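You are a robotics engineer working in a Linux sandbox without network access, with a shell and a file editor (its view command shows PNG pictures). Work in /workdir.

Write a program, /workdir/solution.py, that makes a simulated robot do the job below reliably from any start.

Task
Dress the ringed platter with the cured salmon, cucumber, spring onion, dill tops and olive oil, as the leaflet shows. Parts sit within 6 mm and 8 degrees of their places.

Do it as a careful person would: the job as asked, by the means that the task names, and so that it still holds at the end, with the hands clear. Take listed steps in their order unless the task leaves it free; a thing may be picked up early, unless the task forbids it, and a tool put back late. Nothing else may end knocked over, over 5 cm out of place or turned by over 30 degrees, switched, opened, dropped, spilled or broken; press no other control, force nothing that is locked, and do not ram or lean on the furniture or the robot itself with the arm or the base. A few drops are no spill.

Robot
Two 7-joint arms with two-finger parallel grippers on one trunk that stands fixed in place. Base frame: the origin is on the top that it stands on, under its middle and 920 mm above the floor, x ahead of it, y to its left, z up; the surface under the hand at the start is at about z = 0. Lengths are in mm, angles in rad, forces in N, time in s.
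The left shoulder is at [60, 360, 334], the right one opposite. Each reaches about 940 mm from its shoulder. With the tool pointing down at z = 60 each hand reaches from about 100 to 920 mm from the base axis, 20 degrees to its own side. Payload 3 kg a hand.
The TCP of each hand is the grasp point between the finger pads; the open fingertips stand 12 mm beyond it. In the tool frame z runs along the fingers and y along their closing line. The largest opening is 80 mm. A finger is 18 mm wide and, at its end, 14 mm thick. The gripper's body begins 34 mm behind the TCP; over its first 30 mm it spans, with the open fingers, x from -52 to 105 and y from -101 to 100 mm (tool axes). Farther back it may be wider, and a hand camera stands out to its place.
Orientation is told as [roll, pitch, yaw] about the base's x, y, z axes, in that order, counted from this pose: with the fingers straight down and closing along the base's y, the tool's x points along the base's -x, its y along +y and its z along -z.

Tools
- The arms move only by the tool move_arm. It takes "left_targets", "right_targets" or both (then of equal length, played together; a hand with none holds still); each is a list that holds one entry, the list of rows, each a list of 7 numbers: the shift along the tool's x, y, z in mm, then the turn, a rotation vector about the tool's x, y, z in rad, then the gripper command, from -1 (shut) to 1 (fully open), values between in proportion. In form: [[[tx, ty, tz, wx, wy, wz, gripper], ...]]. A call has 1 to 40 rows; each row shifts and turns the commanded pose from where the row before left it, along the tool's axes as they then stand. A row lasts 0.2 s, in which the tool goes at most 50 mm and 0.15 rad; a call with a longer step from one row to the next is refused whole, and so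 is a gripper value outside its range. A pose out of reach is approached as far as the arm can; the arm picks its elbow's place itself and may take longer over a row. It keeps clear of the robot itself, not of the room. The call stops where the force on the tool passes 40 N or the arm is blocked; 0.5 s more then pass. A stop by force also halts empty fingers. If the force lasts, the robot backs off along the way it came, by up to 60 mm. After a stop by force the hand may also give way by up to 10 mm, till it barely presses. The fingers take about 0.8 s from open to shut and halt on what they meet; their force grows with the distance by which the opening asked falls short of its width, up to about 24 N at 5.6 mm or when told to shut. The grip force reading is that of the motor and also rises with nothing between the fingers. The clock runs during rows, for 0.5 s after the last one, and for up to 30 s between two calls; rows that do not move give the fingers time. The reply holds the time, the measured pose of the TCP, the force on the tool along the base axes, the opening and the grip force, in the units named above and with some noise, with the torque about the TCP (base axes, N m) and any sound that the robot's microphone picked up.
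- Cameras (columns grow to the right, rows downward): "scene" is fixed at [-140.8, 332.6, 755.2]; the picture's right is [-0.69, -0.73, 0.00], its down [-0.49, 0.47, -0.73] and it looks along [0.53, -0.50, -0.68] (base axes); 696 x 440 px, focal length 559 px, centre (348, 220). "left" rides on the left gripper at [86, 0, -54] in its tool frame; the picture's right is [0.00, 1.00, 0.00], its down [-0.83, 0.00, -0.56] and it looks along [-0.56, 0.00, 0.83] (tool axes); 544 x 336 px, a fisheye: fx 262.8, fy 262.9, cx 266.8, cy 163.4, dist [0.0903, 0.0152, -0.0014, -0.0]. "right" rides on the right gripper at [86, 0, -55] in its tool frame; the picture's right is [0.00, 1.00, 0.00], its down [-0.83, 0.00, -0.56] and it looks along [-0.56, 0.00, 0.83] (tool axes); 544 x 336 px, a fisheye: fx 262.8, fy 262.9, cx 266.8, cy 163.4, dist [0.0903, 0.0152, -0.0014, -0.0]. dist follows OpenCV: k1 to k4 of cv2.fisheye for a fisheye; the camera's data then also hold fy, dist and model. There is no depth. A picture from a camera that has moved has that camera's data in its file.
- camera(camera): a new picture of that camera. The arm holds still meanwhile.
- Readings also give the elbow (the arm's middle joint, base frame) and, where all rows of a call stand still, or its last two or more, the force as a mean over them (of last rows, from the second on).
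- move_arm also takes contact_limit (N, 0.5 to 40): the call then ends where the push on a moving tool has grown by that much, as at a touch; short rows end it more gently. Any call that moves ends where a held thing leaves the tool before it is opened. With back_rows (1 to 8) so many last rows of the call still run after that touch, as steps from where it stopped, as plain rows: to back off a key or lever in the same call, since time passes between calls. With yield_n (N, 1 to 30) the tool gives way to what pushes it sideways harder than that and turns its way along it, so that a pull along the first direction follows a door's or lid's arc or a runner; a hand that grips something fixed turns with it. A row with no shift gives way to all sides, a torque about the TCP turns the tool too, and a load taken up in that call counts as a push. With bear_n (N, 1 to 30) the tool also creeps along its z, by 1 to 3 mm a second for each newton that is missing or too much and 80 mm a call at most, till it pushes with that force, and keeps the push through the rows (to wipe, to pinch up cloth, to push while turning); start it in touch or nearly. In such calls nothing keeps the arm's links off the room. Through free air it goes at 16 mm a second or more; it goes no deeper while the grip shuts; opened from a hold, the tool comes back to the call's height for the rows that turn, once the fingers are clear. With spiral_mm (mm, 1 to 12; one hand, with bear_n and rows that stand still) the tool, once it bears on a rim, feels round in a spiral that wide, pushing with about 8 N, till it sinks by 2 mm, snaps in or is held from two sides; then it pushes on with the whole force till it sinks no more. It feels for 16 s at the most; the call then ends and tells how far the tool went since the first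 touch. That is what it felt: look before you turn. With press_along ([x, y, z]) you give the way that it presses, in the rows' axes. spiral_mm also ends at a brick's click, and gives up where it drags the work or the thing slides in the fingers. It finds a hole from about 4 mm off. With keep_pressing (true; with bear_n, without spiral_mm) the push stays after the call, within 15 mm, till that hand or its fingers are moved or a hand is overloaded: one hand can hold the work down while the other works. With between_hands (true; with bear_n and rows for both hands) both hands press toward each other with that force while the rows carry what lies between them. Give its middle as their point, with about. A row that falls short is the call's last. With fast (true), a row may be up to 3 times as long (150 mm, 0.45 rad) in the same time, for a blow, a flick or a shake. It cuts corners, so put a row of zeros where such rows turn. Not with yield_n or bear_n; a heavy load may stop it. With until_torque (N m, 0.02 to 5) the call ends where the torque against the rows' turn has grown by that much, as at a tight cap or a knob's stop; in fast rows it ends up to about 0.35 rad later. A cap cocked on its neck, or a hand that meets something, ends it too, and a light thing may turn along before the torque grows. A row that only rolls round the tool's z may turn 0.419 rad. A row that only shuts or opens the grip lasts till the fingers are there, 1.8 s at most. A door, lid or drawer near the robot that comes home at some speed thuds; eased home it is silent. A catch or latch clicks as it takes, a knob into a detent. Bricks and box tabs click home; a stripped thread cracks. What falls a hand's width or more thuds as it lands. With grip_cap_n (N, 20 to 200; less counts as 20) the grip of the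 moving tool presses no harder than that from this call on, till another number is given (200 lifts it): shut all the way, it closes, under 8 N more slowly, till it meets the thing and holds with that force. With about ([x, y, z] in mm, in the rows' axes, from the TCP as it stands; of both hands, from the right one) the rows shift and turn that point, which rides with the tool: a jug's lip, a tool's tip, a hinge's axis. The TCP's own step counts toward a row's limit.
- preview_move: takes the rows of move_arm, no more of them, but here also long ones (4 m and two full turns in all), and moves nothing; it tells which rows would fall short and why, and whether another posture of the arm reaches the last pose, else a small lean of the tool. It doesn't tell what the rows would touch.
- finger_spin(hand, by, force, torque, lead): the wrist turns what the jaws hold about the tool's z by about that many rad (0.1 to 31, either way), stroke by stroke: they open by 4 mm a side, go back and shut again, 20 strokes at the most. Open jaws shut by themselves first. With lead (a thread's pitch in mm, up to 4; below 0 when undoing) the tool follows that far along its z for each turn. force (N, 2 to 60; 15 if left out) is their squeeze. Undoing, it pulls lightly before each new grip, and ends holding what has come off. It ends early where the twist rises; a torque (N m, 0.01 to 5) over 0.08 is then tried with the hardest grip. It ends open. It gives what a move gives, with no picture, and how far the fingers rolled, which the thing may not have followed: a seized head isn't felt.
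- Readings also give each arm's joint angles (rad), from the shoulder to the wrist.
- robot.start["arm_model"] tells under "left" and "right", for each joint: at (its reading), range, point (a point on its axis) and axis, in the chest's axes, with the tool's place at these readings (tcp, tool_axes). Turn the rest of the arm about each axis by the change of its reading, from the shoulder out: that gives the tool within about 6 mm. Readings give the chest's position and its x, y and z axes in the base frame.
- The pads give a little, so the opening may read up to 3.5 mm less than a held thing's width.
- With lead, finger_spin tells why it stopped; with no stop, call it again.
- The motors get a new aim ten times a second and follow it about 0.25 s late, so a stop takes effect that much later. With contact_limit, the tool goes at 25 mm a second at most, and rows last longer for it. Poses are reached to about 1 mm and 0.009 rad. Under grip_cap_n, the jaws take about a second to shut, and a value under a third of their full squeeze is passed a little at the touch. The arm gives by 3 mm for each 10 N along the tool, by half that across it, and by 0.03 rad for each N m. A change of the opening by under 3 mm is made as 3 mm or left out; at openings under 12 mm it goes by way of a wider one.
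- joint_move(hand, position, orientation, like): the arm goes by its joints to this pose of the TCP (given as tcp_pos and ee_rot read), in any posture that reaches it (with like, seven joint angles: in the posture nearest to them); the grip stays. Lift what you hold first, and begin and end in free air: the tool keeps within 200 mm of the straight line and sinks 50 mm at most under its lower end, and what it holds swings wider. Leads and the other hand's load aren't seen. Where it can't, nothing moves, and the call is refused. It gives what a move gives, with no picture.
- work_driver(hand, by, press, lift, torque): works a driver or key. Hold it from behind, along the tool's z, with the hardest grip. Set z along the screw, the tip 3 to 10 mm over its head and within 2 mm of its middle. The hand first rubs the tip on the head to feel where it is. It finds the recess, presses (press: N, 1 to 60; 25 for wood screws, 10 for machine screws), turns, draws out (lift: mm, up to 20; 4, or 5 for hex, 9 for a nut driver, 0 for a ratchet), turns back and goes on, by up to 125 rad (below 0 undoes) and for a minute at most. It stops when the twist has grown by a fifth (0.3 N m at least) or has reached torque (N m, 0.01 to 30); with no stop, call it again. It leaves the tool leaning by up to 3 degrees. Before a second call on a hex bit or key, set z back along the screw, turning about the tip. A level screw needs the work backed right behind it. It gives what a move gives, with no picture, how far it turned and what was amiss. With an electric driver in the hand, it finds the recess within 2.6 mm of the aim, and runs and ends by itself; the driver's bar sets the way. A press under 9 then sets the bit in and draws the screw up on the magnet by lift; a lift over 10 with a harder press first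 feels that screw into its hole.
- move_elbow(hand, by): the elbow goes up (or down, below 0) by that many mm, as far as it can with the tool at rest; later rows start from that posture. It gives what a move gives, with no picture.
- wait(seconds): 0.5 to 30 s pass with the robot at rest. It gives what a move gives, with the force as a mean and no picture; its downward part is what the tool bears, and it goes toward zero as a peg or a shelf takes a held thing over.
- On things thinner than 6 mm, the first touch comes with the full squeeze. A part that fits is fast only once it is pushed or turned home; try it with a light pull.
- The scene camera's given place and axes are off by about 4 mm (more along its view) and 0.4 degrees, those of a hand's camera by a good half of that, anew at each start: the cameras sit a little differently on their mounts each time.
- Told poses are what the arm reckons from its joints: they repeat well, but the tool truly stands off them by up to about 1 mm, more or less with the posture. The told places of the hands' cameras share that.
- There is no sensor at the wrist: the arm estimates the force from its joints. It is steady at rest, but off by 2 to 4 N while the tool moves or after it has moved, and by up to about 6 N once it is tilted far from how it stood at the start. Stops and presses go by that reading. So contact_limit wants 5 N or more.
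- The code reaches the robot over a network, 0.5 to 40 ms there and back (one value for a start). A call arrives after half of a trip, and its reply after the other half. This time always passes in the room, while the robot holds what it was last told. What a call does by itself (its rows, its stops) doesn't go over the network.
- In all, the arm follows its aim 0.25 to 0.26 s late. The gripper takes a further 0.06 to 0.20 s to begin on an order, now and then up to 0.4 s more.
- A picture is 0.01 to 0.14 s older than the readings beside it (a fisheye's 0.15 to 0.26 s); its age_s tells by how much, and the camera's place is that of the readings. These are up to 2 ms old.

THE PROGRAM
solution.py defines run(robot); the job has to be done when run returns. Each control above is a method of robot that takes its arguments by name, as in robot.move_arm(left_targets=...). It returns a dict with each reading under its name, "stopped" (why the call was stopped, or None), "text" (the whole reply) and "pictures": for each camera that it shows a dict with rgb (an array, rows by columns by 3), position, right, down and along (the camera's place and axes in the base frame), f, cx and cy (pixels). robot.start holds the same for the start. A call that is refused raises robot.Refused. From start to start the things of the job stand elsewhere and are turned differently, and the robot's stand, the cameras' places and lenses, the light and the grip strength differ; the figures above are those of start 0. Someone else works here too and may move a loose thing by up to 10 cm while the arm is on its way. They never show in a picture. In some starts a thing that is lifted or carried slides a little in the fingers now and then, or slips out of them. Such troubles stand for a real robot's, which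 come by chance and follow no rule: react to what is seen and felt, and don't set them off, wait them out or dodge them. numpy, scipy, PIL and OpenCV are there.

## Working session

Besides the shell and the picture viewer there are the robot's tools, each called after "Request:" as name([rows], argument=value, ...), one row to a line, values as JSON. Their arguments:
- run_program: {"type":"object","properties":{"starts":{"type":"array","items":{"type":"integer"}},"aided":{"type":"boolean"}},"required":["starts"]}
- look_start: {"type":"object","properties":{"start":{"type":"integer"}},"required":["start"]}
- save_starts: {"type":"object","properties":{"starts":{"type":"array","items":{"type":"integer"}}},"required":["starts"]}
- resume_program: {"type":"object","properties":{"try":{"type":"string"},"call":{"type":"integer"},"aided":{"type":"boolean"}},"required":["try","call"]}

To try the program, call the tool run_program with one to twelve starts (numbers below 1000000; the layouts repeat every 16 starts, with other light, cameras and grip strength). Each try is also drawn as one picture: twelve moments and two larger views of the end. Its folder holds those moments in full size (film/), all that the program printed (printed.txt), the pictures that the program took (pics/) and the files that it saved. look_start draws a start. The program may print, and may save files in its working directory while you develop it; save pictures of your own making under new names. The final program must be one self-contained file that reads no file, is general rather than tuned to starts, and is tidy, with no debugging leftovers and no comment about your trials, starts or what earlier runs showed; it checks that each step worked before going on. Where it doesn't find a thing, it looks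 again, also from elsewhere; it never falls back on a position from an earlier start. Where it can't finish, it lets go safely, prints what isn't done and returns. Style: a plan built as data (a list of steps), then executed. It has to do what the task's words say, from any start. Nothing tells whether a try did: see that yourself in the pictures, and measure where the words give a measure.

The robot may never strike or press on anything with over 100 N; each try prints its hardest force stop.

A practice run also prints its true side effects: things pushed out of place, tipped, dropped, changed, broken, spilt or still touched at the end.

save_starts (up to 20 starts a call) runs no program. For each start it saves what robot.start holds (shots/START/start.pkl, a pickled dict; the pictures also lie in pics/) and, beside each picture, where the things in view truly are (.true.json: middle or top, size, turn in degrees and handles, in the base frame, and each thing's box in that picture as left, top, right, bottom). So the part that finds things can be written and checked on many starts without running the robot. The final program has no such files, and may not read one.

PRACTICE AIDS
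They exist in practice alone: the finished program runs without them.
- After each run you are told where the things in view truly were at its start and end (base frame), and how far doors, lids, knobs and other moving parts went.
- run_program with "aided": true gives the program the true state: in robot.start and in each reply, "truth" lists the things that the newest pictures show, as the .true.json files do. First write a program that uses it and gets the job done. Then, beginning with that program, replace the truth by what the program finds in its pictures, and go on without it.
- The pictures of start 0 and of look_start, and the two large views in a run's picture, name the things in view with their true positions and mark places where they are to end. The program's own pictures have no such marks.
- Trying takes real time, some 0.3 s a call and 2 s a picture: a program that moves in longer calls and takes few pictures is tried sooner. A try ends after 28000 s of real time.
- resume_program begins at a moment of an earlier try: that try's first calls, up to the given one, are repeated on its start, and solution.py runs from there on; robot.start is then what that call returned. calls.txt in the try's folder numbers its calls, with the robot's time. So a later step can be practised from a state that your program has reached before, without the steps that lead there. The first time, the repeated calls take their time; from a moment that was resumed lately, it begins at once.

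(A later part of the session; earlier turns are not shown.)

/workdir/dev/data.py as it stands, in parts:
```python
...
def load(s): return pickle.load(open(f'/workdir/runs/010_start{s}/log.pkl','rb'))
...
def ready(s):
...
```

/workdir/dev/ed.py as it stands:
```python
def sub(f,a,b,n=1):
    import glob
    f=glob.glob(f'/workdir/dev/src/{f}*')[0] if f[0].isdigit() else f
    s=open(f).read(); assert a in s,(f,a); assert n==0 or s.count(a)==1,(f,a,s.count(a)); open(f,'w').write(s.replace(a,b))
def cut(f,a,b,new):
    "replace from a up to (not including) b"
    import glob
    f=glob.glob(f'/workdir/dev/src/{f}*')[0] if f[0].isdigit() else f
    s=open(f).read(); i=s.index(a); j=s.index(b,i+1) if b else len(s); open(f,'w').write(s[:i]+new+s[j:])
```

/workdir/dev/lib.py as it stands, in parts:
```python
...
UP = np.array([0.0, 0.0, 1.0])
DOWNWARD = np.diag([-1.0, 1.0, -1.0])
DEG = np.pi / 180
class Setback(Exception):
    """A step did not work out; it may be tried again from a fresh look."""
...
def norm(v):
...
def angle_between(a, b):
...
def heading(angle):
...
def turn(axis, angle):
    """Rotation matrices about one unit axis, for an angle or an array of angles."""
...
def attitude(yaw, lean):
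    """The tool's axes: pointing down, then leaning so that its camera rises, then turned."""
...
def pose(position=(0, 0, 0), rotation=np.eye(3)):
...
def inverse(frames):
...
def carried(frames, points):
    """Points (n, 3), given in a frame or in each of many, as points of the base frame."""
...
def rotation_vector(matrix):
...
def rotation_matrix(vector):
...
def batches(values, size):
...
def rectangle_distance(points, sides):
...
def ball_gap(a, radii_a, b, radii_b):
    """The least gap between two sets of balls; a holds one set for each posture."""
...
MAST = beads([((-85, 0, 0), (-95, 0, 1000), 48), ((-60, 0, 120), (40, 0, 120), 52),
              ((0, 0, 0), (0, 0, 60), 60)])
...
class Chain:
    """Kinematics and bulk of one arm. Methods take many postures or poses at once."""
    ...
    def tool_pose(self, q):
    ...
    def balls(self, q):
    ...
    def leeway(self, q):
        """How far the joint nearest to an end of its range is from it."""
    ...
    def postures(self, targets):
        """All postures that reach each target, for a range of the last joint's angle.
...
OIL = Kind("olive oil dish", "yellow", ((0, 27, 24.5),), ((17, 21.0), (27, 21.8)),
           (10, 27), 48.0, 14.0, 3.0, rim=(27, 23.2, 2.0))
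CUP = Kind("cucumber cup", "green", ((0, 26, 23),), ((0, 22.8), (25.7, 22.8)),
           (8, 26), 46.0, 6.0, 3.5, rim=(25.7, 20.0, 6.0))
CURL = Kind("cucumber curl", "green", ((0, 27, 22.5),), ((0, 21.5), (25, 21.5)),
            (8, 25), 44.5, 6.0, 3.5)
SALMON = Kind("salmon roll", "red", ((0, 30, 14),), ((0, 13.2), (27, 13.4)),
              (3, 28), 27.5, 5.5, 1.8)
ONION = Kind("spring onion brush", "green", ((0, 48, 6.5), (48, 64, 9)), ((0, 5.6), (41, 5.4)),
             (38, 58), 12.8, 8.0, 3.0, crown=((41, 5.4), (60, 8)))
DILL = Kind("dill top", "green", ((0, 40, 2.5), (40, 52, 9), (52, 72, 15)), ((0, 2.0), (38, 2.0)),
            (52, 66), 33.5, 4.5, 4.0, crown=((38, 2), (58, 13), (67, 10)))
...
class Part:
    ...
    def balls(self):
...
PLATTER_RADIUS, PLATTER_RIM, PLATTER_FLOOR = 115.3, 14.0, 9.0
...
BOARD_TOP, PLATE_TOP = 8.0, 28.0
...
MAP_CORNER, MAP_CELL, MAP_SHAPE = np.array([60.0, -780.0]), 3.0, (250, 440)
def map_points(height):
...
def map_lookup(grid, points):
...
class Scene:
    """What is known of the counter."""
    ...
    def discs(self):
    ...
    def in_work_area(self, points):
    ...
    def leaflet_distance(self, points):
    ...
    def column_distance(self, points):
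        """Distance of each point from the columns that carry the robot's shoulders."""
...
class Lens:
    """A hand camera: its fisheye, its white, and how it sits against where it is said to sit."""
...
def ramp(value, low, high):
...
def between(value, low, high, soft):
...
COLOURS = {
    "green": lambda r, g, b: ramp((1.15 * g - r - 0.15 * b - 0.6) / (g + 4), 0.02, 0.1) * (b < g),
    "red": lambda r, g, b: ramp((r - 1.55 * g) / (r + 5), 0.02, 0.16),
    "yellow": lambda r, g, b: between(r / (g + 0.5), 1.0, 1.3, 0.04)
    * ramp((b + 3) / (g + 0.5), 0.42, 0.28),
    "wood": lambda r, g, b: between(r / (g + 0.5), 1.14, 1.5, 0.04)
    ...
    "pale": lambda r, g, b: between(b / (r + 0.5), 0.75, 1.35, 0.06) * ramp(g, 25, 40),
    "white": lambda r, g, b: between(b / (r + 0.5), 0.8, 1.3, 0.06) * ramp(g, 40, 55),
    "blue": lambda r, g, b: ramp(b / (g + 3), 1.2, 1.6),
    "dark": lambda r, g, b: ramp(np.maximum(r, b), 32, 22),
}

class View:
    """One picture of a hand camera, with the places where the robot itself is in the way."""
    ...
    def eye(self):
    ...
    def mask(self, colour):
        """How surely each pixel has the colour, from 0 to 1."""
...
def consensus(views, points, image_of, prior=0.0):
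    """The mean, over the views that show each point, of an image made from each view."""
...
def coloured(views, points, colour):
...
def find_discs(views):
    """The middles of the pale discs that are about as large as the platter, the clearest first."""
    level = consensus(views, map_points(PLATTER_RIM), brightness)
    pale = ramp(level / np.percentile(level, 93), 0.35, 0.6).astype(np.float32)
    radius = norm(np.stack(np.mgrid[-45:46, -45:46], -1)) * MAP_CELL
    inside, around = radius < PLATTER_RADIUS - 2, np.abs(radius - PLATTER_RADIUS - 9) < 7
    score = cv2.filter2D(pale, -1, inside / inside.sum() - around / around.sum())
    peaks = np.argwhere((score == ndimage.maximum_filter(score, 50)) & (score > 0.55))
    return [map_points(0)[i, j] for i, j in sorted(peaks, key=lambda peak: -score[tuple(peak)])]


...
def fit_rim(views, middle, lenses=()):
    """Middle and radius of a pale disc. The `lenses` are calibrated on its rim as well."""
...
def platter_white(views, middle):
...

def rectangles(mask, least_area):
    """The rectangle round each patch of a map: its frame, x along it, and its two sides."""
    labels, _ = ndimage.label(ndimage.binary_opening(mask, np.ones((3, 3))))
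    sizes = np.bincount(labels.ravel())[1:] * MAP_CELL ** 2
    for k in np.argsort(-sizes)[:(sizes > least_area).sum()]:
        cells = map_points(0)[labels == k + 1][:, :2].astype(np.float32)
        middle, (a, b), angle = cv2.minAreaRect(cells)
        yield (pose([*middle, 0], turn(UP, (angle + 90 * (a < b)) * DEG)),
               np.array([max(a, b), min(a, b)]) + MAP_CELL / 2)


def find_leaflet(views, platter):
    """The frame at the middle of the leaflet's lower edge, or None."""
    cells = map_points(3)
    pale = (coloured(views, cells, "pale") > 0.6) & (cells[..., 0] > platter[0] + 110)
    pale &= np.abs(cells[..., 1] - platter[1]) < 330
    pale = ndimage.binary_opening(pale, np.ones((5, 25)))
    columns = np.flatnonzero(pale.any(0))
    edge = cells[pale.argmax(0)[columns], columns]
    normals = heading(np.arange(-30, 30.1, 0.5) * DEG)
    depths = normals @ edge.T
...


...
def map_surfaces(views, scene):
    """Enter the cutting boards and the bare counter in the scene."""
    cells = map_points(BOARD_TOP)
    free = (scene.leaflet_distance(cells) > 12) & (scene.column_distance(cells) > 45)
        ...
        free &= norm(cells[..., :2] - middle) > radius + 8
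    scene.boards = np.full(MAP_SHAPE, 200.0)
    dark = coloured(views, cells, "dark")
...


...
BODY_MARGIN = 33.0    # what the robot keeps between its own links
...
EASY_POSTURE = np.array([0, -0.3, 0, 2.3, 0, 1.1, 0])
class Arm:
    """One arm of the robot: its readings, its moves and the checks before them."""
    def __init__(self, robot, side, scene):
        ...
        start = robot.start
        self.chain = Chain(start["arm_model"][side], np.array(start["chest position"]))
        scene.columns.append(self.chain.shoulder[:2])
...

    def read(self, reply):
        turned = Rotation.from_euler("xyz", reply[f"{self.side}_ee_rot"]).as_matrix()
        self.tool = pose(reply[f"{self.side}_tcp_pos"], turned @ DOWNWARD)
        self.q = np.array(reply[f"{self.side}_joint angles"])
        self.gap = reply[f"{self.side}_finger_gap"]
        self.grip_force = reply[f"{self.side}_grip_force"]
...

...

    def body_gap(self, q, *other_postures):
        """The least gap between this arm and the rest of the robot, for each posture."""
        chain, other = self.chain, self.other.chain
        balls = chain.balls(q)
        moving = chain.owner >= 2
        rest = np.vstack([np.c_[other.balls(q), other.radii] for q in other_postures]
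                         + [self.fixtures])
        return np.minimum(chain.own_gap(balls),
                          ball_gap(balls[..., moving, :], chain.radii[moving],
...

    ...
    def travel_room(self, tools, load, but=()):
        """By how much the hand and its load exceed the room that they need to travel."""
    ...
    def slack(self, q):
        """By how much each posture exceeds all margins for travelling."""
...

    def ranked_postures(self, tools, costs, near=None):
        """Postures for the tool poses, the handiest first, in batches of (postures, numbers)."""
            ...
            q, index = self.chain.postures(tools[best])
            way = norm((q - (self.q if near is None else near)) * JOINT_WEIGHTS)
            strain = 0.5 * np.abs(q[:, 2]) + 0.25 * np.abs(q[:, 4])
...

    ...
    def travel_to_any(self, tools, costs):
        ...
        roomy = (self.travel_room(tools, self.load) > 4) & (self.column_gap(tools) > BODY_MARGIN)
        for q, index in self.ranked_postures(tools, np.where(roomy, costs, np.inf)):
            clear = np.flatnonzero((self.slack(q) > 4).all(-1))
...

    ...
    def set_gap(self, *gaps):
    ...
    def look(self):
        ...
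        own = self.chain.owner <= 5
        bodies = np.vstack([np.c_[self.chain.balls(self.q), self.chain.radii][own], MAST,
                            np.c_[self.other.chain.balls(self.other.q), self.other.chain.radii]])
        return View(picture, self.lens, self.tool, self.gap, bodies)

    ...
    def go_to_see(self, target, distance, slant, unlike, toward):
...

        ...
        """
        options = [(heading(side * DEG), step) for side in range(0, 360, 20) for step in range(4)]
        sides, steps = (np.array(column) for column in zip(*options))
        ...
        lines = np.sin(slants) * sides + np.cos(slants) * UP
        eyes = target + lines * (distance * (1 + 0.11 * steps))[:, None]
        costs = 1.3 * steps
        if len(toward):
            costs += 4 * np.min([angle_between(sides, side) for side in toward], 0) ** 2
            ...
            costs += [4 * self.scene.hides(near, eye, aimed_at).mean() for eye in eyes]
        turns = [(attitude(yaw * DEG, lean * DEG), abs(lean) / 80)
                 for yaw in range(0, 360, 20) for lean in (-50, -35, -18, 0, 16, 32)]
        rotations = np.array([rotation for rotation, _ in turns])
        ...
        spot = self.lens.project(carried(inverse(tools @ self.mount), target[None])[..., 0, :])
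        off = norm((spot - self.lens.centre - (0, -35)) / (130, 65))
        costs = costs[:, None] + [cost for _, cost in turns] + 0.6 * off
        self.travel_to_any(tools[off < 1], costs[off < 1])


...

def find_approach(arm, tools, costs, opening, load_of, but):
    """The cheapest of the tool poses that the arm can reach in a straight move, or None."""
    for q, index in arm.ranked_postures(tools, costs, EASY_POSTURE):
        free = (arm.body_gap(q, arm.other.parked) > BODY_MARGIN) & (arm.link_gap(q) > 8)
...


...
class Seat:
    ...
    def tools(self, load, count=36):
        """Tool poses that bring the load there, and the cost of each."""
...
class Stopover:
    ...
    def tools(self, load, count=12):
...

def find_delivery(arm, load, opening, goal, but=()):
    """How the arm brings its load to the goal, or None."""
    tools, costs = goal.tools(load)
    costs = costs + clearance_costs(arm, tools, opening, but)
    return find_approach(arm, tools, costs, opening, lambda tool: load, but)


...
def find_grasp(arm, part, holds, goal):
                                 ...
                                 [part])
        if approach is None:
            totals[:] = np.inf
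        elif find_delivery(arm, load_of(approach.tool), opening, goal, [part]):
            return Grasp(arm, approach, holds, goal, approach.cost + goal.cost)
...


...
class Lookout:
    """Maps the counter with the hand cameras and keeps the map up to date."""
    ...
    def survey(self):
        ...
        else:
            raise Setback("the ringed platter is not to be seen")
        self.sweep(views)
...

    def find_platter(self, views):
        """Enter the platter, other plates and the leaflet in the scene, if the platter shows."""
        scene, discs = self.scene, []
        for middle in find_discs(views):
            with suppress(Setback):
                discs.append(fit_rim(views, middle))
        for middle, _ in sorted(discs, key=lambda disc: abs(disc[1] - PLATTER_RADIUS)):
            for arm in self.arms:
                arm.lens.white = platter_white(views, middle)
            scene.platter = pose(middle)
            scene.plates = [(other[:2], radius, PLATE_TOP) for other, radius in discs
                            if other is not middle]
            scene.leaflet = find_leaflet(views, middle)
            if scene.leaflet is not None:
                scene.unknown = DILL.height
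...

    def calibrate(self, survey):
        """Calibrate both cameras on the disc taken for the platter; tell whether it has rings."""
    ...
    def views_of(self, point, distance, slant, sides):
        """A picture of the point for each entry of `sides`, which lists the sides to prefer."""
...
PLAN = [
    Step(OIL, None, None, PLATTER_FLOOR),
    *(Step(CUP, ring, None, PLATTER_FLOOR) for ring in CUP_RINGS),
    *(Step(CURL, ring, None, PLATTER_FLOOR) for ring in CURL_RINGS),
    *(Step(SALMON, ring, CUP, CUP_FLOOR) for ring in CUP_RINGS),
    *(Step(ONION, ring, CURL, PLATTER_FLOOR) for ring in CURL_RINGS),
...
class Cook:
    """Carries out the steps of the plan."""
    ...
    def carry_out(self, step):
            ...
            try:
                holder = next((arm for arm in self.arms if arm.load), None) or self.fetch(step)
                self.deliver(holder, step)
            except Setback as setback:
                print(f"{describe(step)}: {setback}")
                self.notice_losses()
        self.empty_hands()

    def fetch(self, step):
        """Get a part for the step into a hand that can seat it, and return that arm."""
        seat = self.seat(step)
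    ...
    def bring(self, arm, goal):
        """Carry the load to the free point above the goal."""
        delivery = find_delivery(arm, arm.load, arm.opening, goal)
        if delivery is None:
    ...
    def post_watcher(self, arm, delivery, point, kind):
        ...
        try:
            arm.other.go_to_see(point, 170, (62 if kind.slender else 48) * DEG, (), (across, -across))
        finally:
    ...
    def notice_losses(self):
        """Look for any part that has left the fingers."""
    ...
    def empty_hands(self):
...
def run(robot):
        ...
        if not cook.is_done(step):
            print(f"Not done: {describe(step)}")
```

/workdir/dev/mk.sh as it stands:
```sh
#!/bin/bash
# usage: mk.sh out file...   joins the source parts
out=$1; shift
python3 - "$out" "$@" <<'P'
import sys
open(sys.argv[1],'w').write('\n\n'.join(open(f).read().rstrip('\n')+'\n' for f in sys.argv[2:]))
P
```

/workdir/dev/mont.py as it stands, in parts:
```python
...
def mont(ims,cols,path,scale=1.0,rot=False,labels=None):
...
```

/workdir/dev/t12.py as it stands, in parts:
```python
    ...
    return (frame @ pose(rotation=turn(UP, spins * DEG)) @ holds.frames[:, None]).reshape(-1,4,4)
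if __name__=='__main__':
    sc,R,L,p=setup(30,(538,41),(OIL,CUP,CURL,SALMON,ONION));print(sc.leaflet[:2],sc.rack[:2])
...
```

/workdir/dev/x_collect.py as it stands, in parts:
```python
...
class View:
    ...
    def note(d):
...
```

View /workdir/runs/011_start5/film.png

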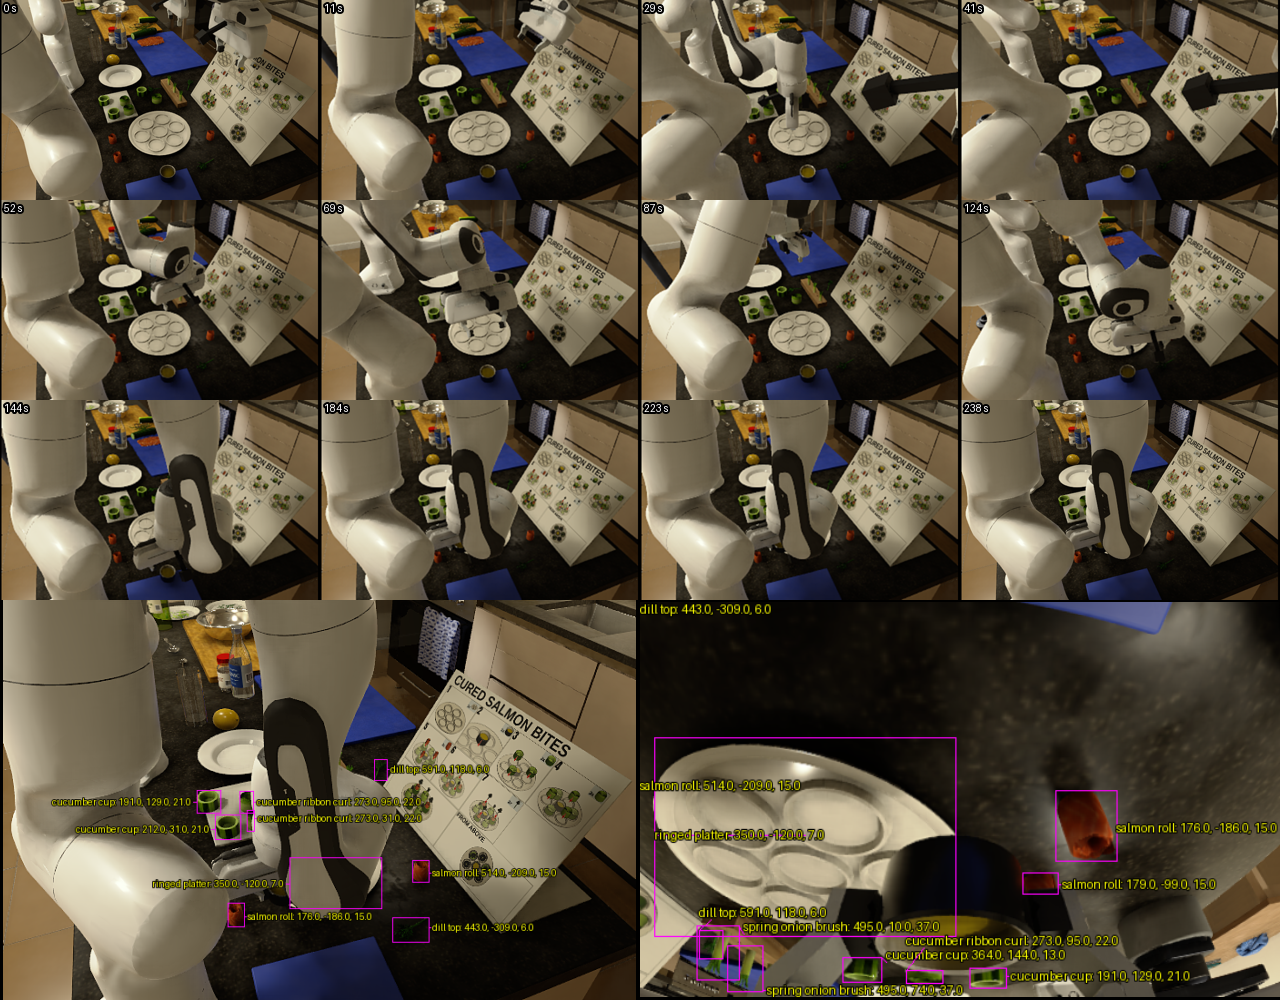

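```bash
cd /workdir/dev; cat > rl.py <<'E'
"load the log of a dev run"
import pickle,glob,numpy as np,cv2,lib
from lib import *
from data import crop,overlay,compare
from mont import mont
np.set_printoptions(precision=1,suppress=True,linewidth=200)
KINDS={k.name:k for k in (OIL,CUP,CURL,SALMON,ONION,DILL)}
def cooked(r): return r and Part(KINDS[r[0]],r[1],r[2],None if r[3] is None else PLAN[r[3]])
def pp(p): return f'{p.kind.name[-4:]} {p.middle} t{p.tilt/DEG:.0f}' if p else 'None'
class Run:
    def __init__(s,name):
        s.dir=sorted(glob.glob(f'/workdir/runs/*{name}' if '_' in str(name) else f'/workdir/runs/*_start{name}'))[-1]
        s.L,s.sc,s.cal=pickle.load(open(s.dir+'/log.pkl','rb'));s.lens={}
    def view(s,k):
        e=s.L[k];p=dict(e['picture'],rgb=cv2.imdecode(e['picture']['rgb'],1))
        if e['side'] not in s.lens:
            l=s.lens[e['side']]=Lens(p);l.correction,l.white=s.cal[e['side']]
        return View(p,s.lens[e['side']],e['tool'],e['gap'],e['bodies'])
    def scene(s,k=None):
        d=dict(s.sc);d['parts']=[cooked(r) for r in (d['parts'] if k is None else s.L[k]['parts'])]
        return Scene(**{k:v for k,v in d.items() if k in Scene.__dataclass_fields__})
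    def where(s,tag): return [k for k,e in enumerate(s.L) if tag in e['tag']]
    def truth(s,k,p):
        T=[t for t in s.L[k]['truth'] if t['name'][-4:]==p.kind.name[-4:] and norm(p.middle-t['centre'])<30]
        return min(T,key=lambda t:norm(p.middle-t['centre'])) if T else None
E
cat > t14.py <<'E'
from rl import *
ims=[]
for n in (5,3):
    r=Run(n);sc=r.scene(0);V=[r.view(k) for k in r.where('look_down')]
    cells=map_points(8)
    im=np.dstack([coloured(V,cells,c) for c in ('white','dark','blue')]);im[np.abs(sc.boards)<2]=1
    ims.append((im[::-1,::-1]*255).astype(np.uint8));print(r.cal['right'][1],r.cal['left'][1])
    ims.append(np.dstack([consensus(V,cells,lambda v:v.rgb[...,c]) for c in range(3)])[::-1,::-1].astype(np.uint8))
mont(ims,2,'../v/a.png',1.2)
E
OMP_NUM_THREADS=1 python3 t14.py
```

```text
[197.  182.1 148.7] [160.8 151.6 127.4]
[190.9 182.7 153.1] [218.  206.4 168.5]
```

View /workdir/v/a.png

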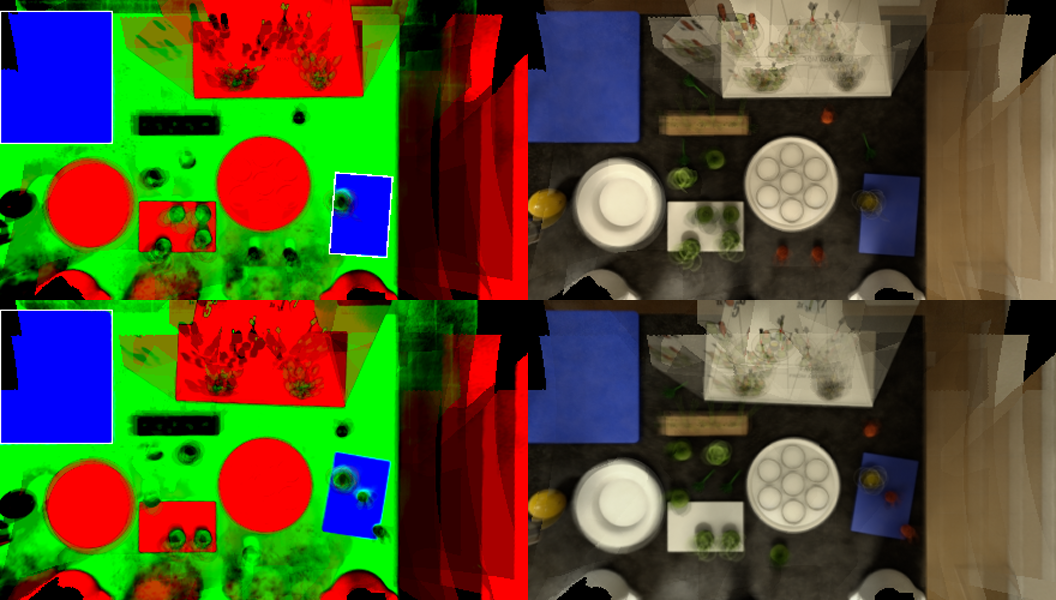

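```bash
cd /workdir/dev; python3 -c "
from rl import *
print(Run(5).sc['plates'],Run(3).sc['plates'])"; python3 - <<'E'
from ed import *
cut('80','    def find_platter','    def calibrate','''    def find_platter(self, views):
        """Enter the platter and the leaflet in the scene, and tell whether they were found."""
        scene = self.scene
        for middle, _ in sorted(find_discs(views), key=lambda disc: abs(disc[1] - PLATTER_RADIUS)):
            for arm in self.arms:
                arm.lens.white = platter_white(views, middle)
            leaflet = find_leaflet(views, middle)
            if leaflet is not None:
                scene.platter, scene.leaflet, scene.unknown = pose(middle), leaflet, DILL.height
                if self.calibrate(views):
                    return True
        return False

''')
sub('50','''    """The middles of the pale discs that are about as large as the platter, the clearest first."""''','''    """Middle and radius of each pale disc that is about as large as the platter."""''')
sub('50','''    return [map_points(0)[i, j] for i, j in sorted(peaks, key=lambda peak: -score[tuple(peak)])]
''','''    for middle in map_points(0)[peaks]:
        with suppress(Setback):
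            yield fit_rim(views, middle)
''')
sub('50','peaks = np.argwhere((score == ndimage.maximum_filter(score, 50)) & (score > 0.55))','peaks = (score == ndimage.maximum_filter(score, 50)) & (score > 0.55)')
sub('50','''    """Enter the cutting boards and the bare counter in the scene."""
''','''    """Enter other plates, the cutting boards and the bare counter in the scene."""
    scene.plates = [(middle[:2], radius, PLATE_TOP) for middle, radius in find_discs(views)
                    if norm(middle - scene.platter[:3, 3]) > PLATTER_RADIUS]
''')
# deliveries start from the posture that the arm has
sub('70','def find_approach(arm, tools, costs, opening, load_of, but):','def find_approach(arm, tools, costs, opening, load_of, but, near):')
sub('70','arm.ranked_postures(tools, costs, EASY_POSTURE)','arm.ranked_postures(tools, costs, near)')
sub('70','def find_delivery(arm, load, opening, goal, but=()):\n    """How the arm brings its load to the goal, or None."""','def find_delivery(arm, posture, load, opening, goal, but=()):\n    """How the arm brings a load from that posture to the goal, or None."""')
sub('70','lambda tool: load, but)','lambda tool: load, but, posture)')
sub('70','''                                 [part])
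        if approach''','''                                 [part], EASY_POSTURE)
        if approach''')
sub('70','find_delivery(arm, load_of','find_delivery(arm, approach.posture, load_of')
sub('85','find_delivery(arm, arm.load','find_delivery(arm, arm.q, arm.load')
sub('60','def ranked_postures(self, tools, costs, near=None):','def ranked_postures(self, tools, costs, near):')
sub('60','(self.q if near is None else near)','near')
sub('60','''        for q, index in self.ranked_postures(tools, np.where(roomy, costs, np.inf)):''','''        hand, rest = self.chain.hand[::2], self.other_balls(self.other.q, *self.other.claimed)
        for batch in batches(np.flatnonzero(roomy), 500):
            gaps = ball_gap(carried(tools[batch], hand[:, :3]), hand[:, 3], rest[:, :3], rest[:, 3])
            roomy[batch] = gaps > BODY_MARGIN + 6
        for q, index in self.ranked_postures(tools, np.where(roomy, costs, np.inf), self.q):''')
sub('60','''        rest = np.vstack([np.c_[other.balls(q), other.radii] for q in other_postures]
                         + [self.fixtures])
''','')
sub('60','chain, other = self.chain, self.other.chain','chain, rest = self.chain, self.other_balls(*other_postures)')
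sub('60','    def body_gap(','''    def other_balls(self, *postures):
        """The bulk of the rest of the robot, with the other arm in all of the postures."""
        chain = self.other.chain
        return np.vstack([np.c_[chain.balls(q), chain.radii] for q in postures] + [self.fixtures])

    def body_gap(''')
sub('60','''        bodies = np.vstack([np.c_[self.chain.balls(self.q), self.chain.radii][own], MAST,
                            np.c_[self.other.chain.balls(self.other.q), self.other.chain.radii]])''','''        bodies = np.vstack([np.c_[self.chain.balls(self.q), self.chain.radii][own],
                            self.other_balls(self.other.q)])''')
sub('60','(1 + 0.11 * steps)','(1 + 0.14 * steps)')
sub('85','''                holder = next((arm for arm in self.arms if arm.load), None) or self.fetch(step)
''','''                holder = next((arm for arm in self.arms if arm.load), None) or self.fetch(step)
''')
sub('85','''                self.notice_losses()
        self.empty_hands()
''','''                self.notice_losses()
        self.empty_hands()
        if any(arm.load for arm in self.arms):
            raise Setback("a hand cannot get rid of its part")
''')
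E
cat > sim.py <<'E'
"kinematic stand-in that runs the whole plan on a mapped scene, without pictures"
import sys,time,pickle,os,glob,lib
from lib import *
np.set_printoptions(precision=1,suppress=True,linewidth=200)
class Fake:
    class Refused(Exception): pass
    def __init__(s,n):
        s.start=pickle.load(open(f'/workdir/shots/{n%16}/start.pkl','rb'));s.d=dict(s.start,stopped=None);s.way=0;s.n=0
        s.C={k:Chain(s.start['arm_model'][k],np.array([0,0,334.])) for k in ('left','right')}
    def put(s,h,q):
        t=s.C[h].tool_pose(q);s.d.update({h+'_tcp_pos':t[:3,3],h+'_ee_rot':Rotation.from_matrix(t[:3,:3]@DOWNWARD).as_euler('xyz'),h+'_joint angles':q});return s.d
    def joint_move(s,hand,position,orientation,like):
        s.n+=1;s.way+=np.abs(np.array(like)-s.d[hand+'_joint angles']).max();return s.put(hand,np.array(like))
    def move_arm(s,contact_limit=None,**k):
        (key,(rows,)),=k.items();h=key.split('_')[0];c=s.C[h];q=np.array(s.d[h+'_joint angles']);t=c.tool_pose(q)
        for r in rows:
            t=t@pose(r[:3],rotation_matrix(r[3:6]))
            def err(q): d=inverse(t)@c.tool_pose(q);return np.r_[d[:3,3]/1000,rotation_vector(d[:3,:3])]
            for _ in range(2): e=err(q);J=np.array([err(q+1e-5*x)-e for x in np.eye(7)]).T/1e-5;q=q-np.linalg.pinv(J,1e-3)@e
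            if c.leeway(q)<0: s.note('joint limit')
        s.d[h+'_finger_gap']=40*(r[6]+1);return s.put(h,q)
    def wait(s,seconds): return s.d
def scene_for(n):
    if os.path.exists(f'/tmp/scene{n}.pkl'):
        d=vars(pickle.load(open(f'/tmp/scene{n}.pkl','rb')));K={k.name:k for k in (OIL,CUP,CURL,SALMON,ONION,DILL)}
        d['parts']=[Part(K[p.kind.name],p.foot,p.axis) for p in d['parts']];d['unknown']=0;return d
def one(n):
    out=[f'== {n}'];rb=Fake(n);rb.note=out.append;lib.print=lambda s:out.append(s) if s not in out[-3:] and 'to be seen' not in s and 'Not done' not in s else 0
    def survey(s): vars(s.scene).update(scene_for(n))
    def inspect(s,p): s.views_of(p.middle,175,32*DEG,[()]*3);p.inspected=True;return p
    class V:
        def __init__(s,a): s.eye=(a.tool@a.mount)[:3,3]
    Lookout.survey,Lookout.inspect,Lookout.sweep=survey,inspect,lambda s:0
    Arm.look=lambda s:V(s);Arm.has_grip=lambda s:True;Arm.squeeze=lambda s,k,w:s.set_gap(w)
    lib.fit=lambda g,*a,**k:(g,1);lib.is_gone=lambda *a:False;lib.register=lambda *a:np.zeros(3)
    def verify(s,p,step,*a): p.step=step
    Cook.verify=verify
    if not hasattr(Cook,'pw'): Cook.pw,Cook.co=Cook.post_watcher,Cook.carry_out
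    W=[];T=[]
    def pw(s,arm,d,point,*a):
        s.pw(arm,d,point,*a);e=V(arm.other).eye-point;W.append(f"{norm(e):.0f}/{angle_between(e,UP)/DEG:.0f}/{angle_between(e*[1,1,0],(V(arm).eye-point)*[1,1,0])/DEG:.0f}")
    def co(s,step): t=time.time();k=rb.n;s.co(step);T.append(f'{time.time()-t:.0f}s{rb.n-k}')
    Cook.post_watcher,Cook.carry_out=pw,co
    for f in EXTRAS: f(locals())
    run(rb);out+=[' '.join(W),' '.join(T)+f' way {rb.way:.0f}'];return '\n'.join(out[:12]+out[12:][-2:])
EXTRAS=[]
if __name__=='__main__':
    from multiprocessing import Pool
    for r in Pool(2).imap(one,[int(a) for a in sys.argv[1:]] or [16,18,19,22,23,24,25,27,28,30]): print(r,flush=True)
E
./mk.sh lib.py src/*.py; OMP_NUM_THREADS=1 timeout 550 python3 sim.py 19 16 22 30
```

```text
[(array([303.4, 308.5]), np.float64(107.53997085148272), 28.0)] [(array([302.4, 303.7]), np.float64(107.06792158210723), 28.0)]
== 19
the olive oil dish on the middle ring: no clear posture for the left arm
Stopping: a hand cannot get rid of its part

 way 11
== 16
the olive oil dish on the middle ring: no clear posture for the left arm
Stopping: a hand cannot get rid of its part

 way 14
== 22
the olive oil dish on the middle ring: no clear way for the right arm
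Stopping: a hand cannot get rid of its part

 way 9
== 30
the olive oil dish on the middle ring: no clear posture for the left arm
Stopping: a hand cannot get rid of its part

 way 10
```

```bash
cd /workdir/dev; cat > t14.py <<'E'
from rl import *
for n in (5,3):
    r=Run(n);sc=r.scene(0);V=[r.view(k) for k in r.where('look_down')]
    cells=map_points(8);free = (sc.leaflet_distance(cells) > 12) & (sc.column_distance(cells) > 45)
    for middle, radius, _ in sc.discs(): free &= norm(cells[..., :2] - middle) > radius + 8
    dark=coloured(V,cells,'dark');print(map_lookup(sc.boards,np.array([[240,90.]])))
    for frame,sides in rectangles(free & (coloured(V, cells, 'white') > dark + 0.2), 6000):
        off = rectangle_distance(carried(inverse(frame), cells), sides);print(frame[:2,3],sides,dark[off < -5].mean(),dark[np.abs(off - 10) < 5].mean())
E
OMP_NUM_THREADS=1 python3 t14.py; cat > t15.py <<'E'
import sim,lib
from lib import *
f=Arm.travel_to_any
def g(s,tools,costs):
    try: return f(s,tools,costs)
    except Setback:
        print(len(tools),(s.travel_room(tools,None)>4).sum(),s.other.q,s.other.tool[:3],np.array(s.other.claimed));raise SystemExit
Arm.travel_to_any=g
r=Arm.ranked_postures
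def h(s,tools,costs,near):
    for k,(q,i) in enumerate(r(s,tools,costs,near)):
        if s.side=='left' and k%60==0: print(np.isfinite(costs).sum(),tools[i[0],:3,3],q[0],s.slack(q).max(0))
        yield q,i
Arm.ranked_postures=h
sim.one(19)
E
OMP_NUM_THREADS=1 python3 t15.py
```

```text
[200.]
[ 415.5 -654. ] [712.5 253.5] 0.007832116244374002 0.020440028449796265
[241.5 118.5] [142.5 124.5] 0.14990682482912598 0.7065829896775506
[200.]
[ 390.  -649.5] [661.5 262.5] 0.012898228867095882 0.06402386709504328
[241.5  94.5] [190.5 124.5] 0.09578376980923212 0.7800060441123373
360 360 [ 0.6  0.1  0.1  2.7 -0.   0.4  0. ] [[  -0.8   -0.6   -0.1  346.2]
 [  -0.6    0.8   -0.1 -124.7]
 [   0.1    0.    -1.    86.3]] [[ 0.6  0.1  0.1  2.7 -0.   0.4  0. ]
 [ 0.6  0.2  0.1  2.7 -0.   0.3  0. ]
 [ 0.6  0.3  0.   2.7 -0.1  0.3  0. ]]
```

```bash
cd /workdir/dev; python3 - <<'E'
from ed import *
cut('50','def rectangles','def find_leaflet','''def best_rectangle(evidence, middle):
    """Frame and sides of the rectangle round `middle` that takes in the most of a map."""
    step, half = 2.0, 130
    grid = np.moveaxis(step * np.mgrid[-half:half + 1, -half:half + 1, :1], 0, -1)[:, :, 0]
    found = []
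    for bearing in np.arange(-45, 45) * DEG:
        frame = pose(middle, turn(UP, bearing))
        image = map_lookup(evidence, carried(frame, grid))
        spans = np.array([(half - 15, half + 15)] * 2)
        for axis in (0, 1, 0, 1):
            total = np.cumsum(np.moveaxis(image, axis, 0)[:, slice(*spans[1 - axis])].sum(1))
            spans[axis] = total[:half].argmin() + 1, half + total[half:].argmax() + 1
        centre = pose([*(step * (spans.mean(1) - half - 0.5)), 0])
        found.append((np.ptp(total[spans[1] - 1]), frame @ centre, step * np.ptp(spans, axis=1)))
    return max(found, key=lambda entry: entry[0])[1:]


''')
cut('50','    scene.boards = np.full',None,'''    dark = consensus(views, cells, lambda view: view.mask("dark") * (1 - view.mask("green")))
    scene.boards = np.full(MAP_SHAPE, 200.0)
    for colour in ("white", "blue"):
        evidence = np.where(free, coloured(views, cells, colour) - dark - 0.05, -1.0)
        seeds = ndimage.uniform_filter(evidence, 25) * scene.in_work_area(cells)
        while seeds.max() > 0.35:
            seed = np.unravel_index(seeds.argmax(), MAP_SHAPE)
            frame, sides = best_rectangle(evidence, cells[seed])
            off = rectangle_distance(carried(inverse(frame), cells), sides)
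            seeds[off < 40] = 0
            if dark[np.abs(off - 10) < 5].mean() > 0.35:
                scene.boards = np.minimum(scene.boards, off)
    scene.bare = MAP_CELL * ndimage.distance_transform_edt((dark > 0.3) & (scene.boards > 0))
''')
sub('t15.py',"print(len(tools),","hand,rest=s.chain.hand,s.other_balls(s.other.q);print(np.sort(ball_gap(carried(tools, hand[:, :3]), hand[:, 3], rest[:, :3], rest[:, 3]))[::30],np.sort(costs)[::30],tools[::40,:3,3],tools[::40,2,2]);print(len(tools),")
E
./mk.sh lib.py src/*.py; cat > t14.py <<'E'
from rl import *
import data,time
ims=[]
for n in (5,3,16,18,22,24,25,27,28):
    if n<16: r=Run(n);sc=r.scene(0);V=[r.view(k) for k in r.where('look_down')]
    else:
        L,T,m=data.ready(n);sc=Scene(**{k:v for k,v in vars(pickle.load(open(f'/tmp/scene{n}.pkl','rb'))).items()});V=[e['v'] for e in L if e['tag'] in('survey','sweep')]
    t=time.time();map_surfaces(V,sc);print(n,len(sc.plates),round(time.time()-t,1));cells=map_points(8)
    im=np.dstack([consensus(V,cells,lambda v:v.rgb[...,c]) for c in range(3)]);im[np.abs(sc.boards)<1.5]=(255,0,0)
    ims.append(im[200::-1,::-1].astype(np.uint8))
mont(ims,3,'../v/a.png',1)
E
OMP_NUM_THREADS=1 python3 t14.py & OMP_NUM_THREADS=1 python3 t15.py; wait
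```

```text
[-51.  -45.8 -43.  -37.6 -32.7 -26.7 -21.6 -16.8 -11.7  -4.6   3.2  10.7] [ 0.5  1.9  3.3  3.6  4.7  4.9  5.7  6.5  7.7  8.2 10.4 11.8] [[ 380.4  -92.4  109.4]
 [ 351.6  -78.   109.4]
 [ 320.3  -85.5  109.4]
 [ 301.  -111.3  109.4]
 [ 325.1  -80.5  109.4]
 [ 325.1 -166.9  109.4]
 [ 357.1 -170.6  109.4]
 [ 384.  -152.9  109.4]
 [ 393.2 -122.   109.4]] [-1. -1. -1. -1. -1. -1. -1. -1. -1.]
360 360 [ 0.6  0.1  0.1  2.7 -0.   0.4  0. ] [[  -0.8   -0.6   -0.1  346.2]
 [  -0.6    0.8   -0.1 -124.7]
 [   0.1    0.    -1.    86.3]] [[ 0.6  0.1  0.1  2.7 -0.   0.4  0. ]
 [ 0.6  0.2  0.1  2.7 -0.   0.3  0. ]
 [ 0.6  0.3  0.   2.7 -0.1  0.3  0. ]]
5 1 2.2
3 1 2.2
16 1 1.9
18 1 2.2
22 1 2.3
24 1 2.2
25 1 2.1
27 1 2.4
28 1 2.2
```

View /workdir/v/a.png

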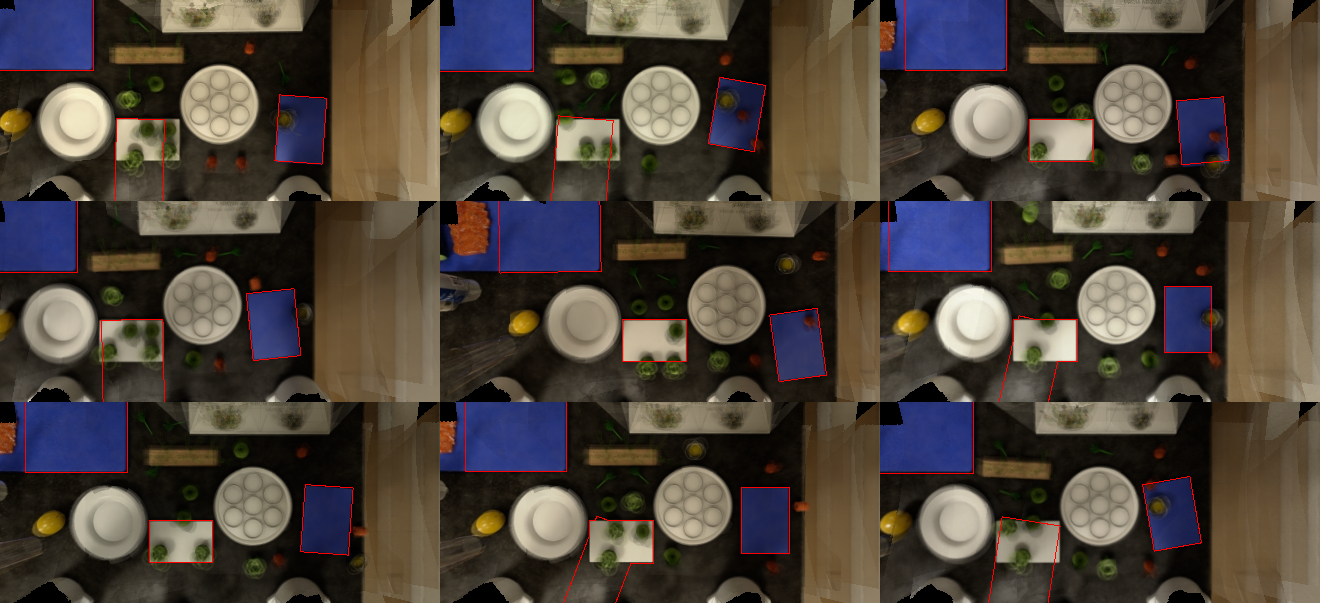

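```bash
cd /workdir/dev; python3 - <<'E'
from ed import *
sub('40','''between(b / (r + 0.5), 0.8, 1.3, 0.06) * ramp(g, 40, 55),''','''between(b / (r + 0.5), 0.8, 1.3, 0.06) * ramp(g, 50, 66),
    "grey": lambda r, g, b: between(b / (r + 0.5), 0.65, 1.4, 0.06) * ramp(g, 66, 50)
    * (1 - COLOURS["green"](r, g, b)),''')
sub('40','''    "dark": lambda r, g, b: ramp(np.maximum(r, b), 32, 22),
''','''    "dark": lambda r, g, b: ramp(np.maximum(r, b), 32, 22) * (1 - COLOURS["green"](r, g, b)),
''')
sub('50','''    dark = consensus(views, cells, lambda view: view.mask("dark") * (1 - view.mask("green")))
''','''    dark, grey = coloured(views, cells, "dark"), coloured(views, cells, "grey")
''')
sub('50','colour) - dark - 0.05','colour) - grey - 0.05')
cut('60','        options = [(heading(side * DEG), step)','        if len(toward)','''        options = [(heading(side * DEG), step) for side in range(0, 360, 20) for step in range(7)]
        sides, steps = (np.array(column) for column in zip(*options))
        slants = np.interp(steps, (0, 4), (slant, max(slant, 58 * DEG)))[:, None]
        lines = np.sin(slants) * sides + np.cos(slants) * UP
        eyes = target + lines * (distance * (1 + 0.12 * steps))[:, None]
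        costs = 1.2 * steps
''')
sub('60','''        turns = [(attitude(yaw * DEG, lean * DEG), abs(lean) / 80)
                 for yaw in range(0, 360, 20) for lean in (-50, -35, -18, 0, 16, 32)]''','''        turns = [(attitude(yaw * DEG, lean * DEG), abs(lean) / 80)
                 for yaw in range(0, 360, 20) for lean in range(-48, 49, 16)]''')
sub('60','(0, -35)) / (130, 65))','(0, 5)) / (190, 85))')
sub('60','+ 0.6 * off','+ off ** 2')
sub('t14.py',"print(n,len(sc.plates),round(time.time()-t,1));","")
E
./mk.sh lib.py src/*.py; OMP_NUM_THREADS=1 python3 t14.py ; OMP_NUM_THREADS=1 timeout 500 python3 sim.py 19 16 22 30
```

```text
== 19
the dill top on ring 1: no clear way for the left arm
the dill top on ring 3: no clear way for the left arm
272/58/140 293/58/110 293/58/110 293/58/120 293/58/120 292/58/80 293/58/120 293/58/130 292/58/110 293/58/120 292/62/110 292/62/110 293/62/100 211/62/130 211/62/140
2s8 3s9 2s9 5s13 2s8 4s12 8s16 4s9 5s10 7s11 3s9 3s10 7s15 43s12 295s20 6s8 way 193
== 16
the olive oil dish on the middle ring: no clear posture for the left arm
Stopping: a hand cannot get rid of its part

 way 7
== 22
the olive oil dish on the middle ring: no clear way for the right arm
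Stopping: a hand cannot get rid of its part

 way 9
== 30
the salmon roll on ring 5: no clear posture for the left arm
the dill top on ring 1: it does not come to lie handy
the dill top on ring 3: it does not come to lie handy
293/58/130 293/58/110 272/58/120 293/58/120 252/58/140 293/58/120 272/58/140 293/58/120 293/58/70 252/62/140 293/62/80 293/62/100
2s8 2s9 4s13 8s16 3s10 3s11 3s13 7s9 9s22 10s18 2s7 4s10 2s9 94s183 87s180 0s0 way 609
```

View /workdir/v/a.png

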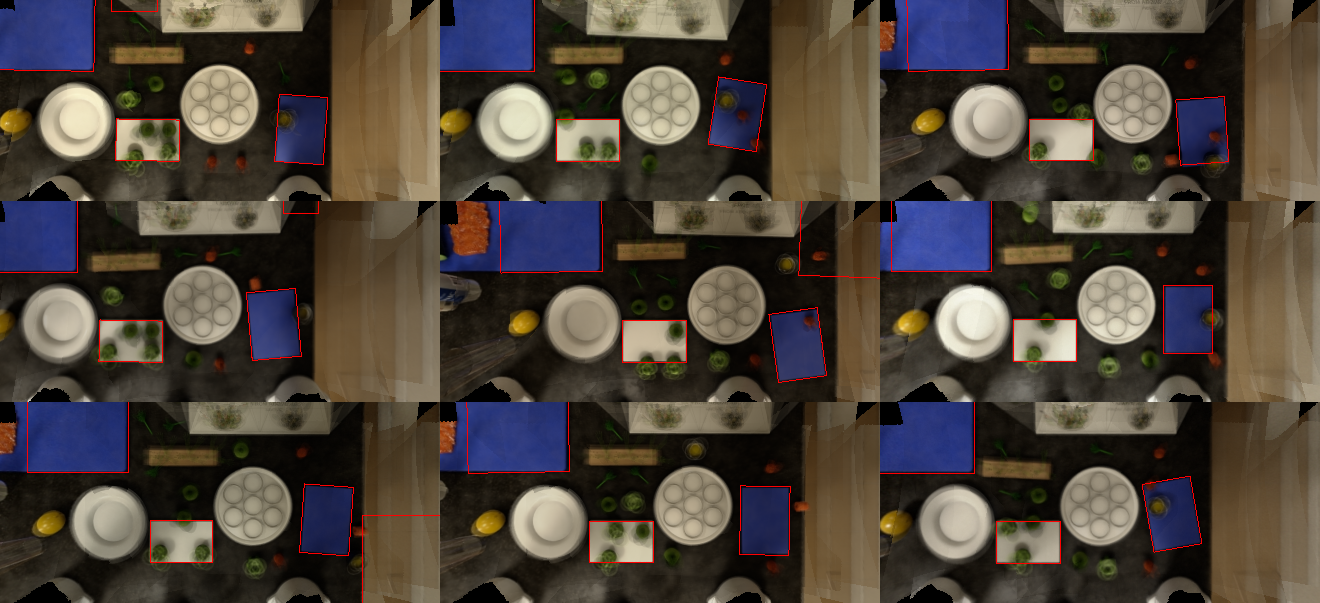

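```bash
cd /workdir/dev; python3 - <<'E'
from ed import *
sub('50','''            if dark[np.abs(off - 10) < 5].mean() > 0.35:''','''            if grey[off < -5].mean() < 0.2 and dark[np.abs(off - 10) < 5].mean() > 0.45:''')
sub('85','point, 170, (62','point, 200, (62')
sub('t14.py',"mont(ims,3,'../v/a.png',1)","mont(ims,3,'../v/a.png',.7)")
E
./mk.sh lib.py src/*.py; cat > t15.py <<'E'
import sim,lib,sys,time
from lib import *
f=Arm.route;N=[0]
def g(s,goal):
    t=time.time();r=f(s,goal)
    if r is None or time.time()-t>6:
        e=np.array([s.q,goal]);T=s.chain.tool_pose(e);print(s.side,r is None,s.load and s.load.kind.name,round(time.time()-t),'\n',np.c_[e,T[:,:3,3],T[:,:3,2],s.slack(e)],'\n other',s.other.q,s.other.tool[:3,3],s.other.tool[:3,2]);N[0]+=1
        if N[0]>1: raise SystemExit
    return r
Arm.route=g
print(sim.one(int(sys.argv[1])))
E
export OMP_NUM_THREADS=1; (python3 t15.py 22; python3 t15.py 16; python3 t14.py) > /tmp/o1 & python3 t15.py 19 > /tmp/o2; wait; cat /tmp/o1 /tmp/o2
```

```text
right True olive oil dish 5 
 [[  -0.3    0.2   -0.     2.6    0.     0.3   -0.   466.7 -497.1   87.2   -0.     0.    -1.    30.5  133.3    2.7    7. ]
 [  -0.4    0.3    0.7    2.5    2.7   -0.4   -0.2  349.9 -320.3   86.2    0.     0.    -1.    32.9  176.7    1.8    7. ]] 
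 other [-0.8 -0.6  0.   2.3  0.   1.4  0. ] [334.6 642.8 456.1] [ 0.  0. -1.]
right True olive oil dish 5 
 [[  -0.3    0.2   -0.     2.6    0.     0.3   -0.   466.7 -497.1   87.2   -0.     0.    -1.    30.5  133.3    2.7    7. ]
 [  -0.4    0.3    0.7    2.5    2.7   -0.4   -0.2  349.9 -320.3   86.2    0.     0.    -1.    32.9  176.7    1.8    7. ]] 
 other [-0.8 -0.6  0.   2.3  0.   1.4  0. ] [334.6 642.8 456.1] [ 0.  0. -1.]
left True None 11 
 [[  -0.8   -0.6    0.     2.3    0.     1.4    0.   334.7  642.8  456.1    0.     0.    -1.    27.9  135.1  135.1]
 [   2.2    0.4   -0.8    2.2    0.1    0.5    1.   209.7 -193.3  164.7    0.3   -0.1   -1.     4.3  145.9  101.7]] 
 other [ 0.8  0.4  0.   2.3 -0.3  1.5 -0.2] [ 317.7 -157.3  107. ] [-0.3 -0.8 -0.5]
left True None 9 
 [[  -0.8   -0.6    0.     2.3    0.     1.4    0.   334.7  642.8  456.1    0.     0.    -1.    27.9  135.1  135.1]
 [  -0.9   -0.4    2.3    2.2    0.1    0.5    1.   209.7 -193.2  164.8    0.3   -0.1   -1.     4.3  145.9  101.8]] 
 other [ 0.8  0.4  0.   2.3 -0.3  1.5 -0.2] [ 317.7 -157.3  107. ] [-0.3 -0.8 -0.5]
right True None 3 
 [[   0.9    0.    -0.1    2.8   -0.1    0.5   -0.1  278.2 -124.9   86.8   -0.1   -0.2   -1.    10.3  267.3   19.8]
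 [  -0.8   -0.6    0.     2.3    0.     1.4    0.   334.6 -642.9  456.1    0.    -0.    -1.    29.9  232.   135.1]] 
 other [ 0.5  1.2  0.9  1.  -0.4  1.7 -2.2] [ 375.1 -252.5  177. ] [-0.5  0.2 -0.8]
right True None 4 
 [[   0.8   -0.1    0.     3.     0.     0.3   -0.1  278.2 -124.9  111.7    0.    -0.    -1.    13.1  293.6    7.7]
 [  -0.8   -0.6    0.     2.3    0.     1.4    0.   334.6 -642.9  456.1    0.    -0.    -1.    29.9  232.   135.1]] 
 other [ 0.8  0.8  0.1  1.2  0.2  1.6 -2.6] [ 428.4 -180.5  183.1] [-0.5  0.2 -0.8]
```

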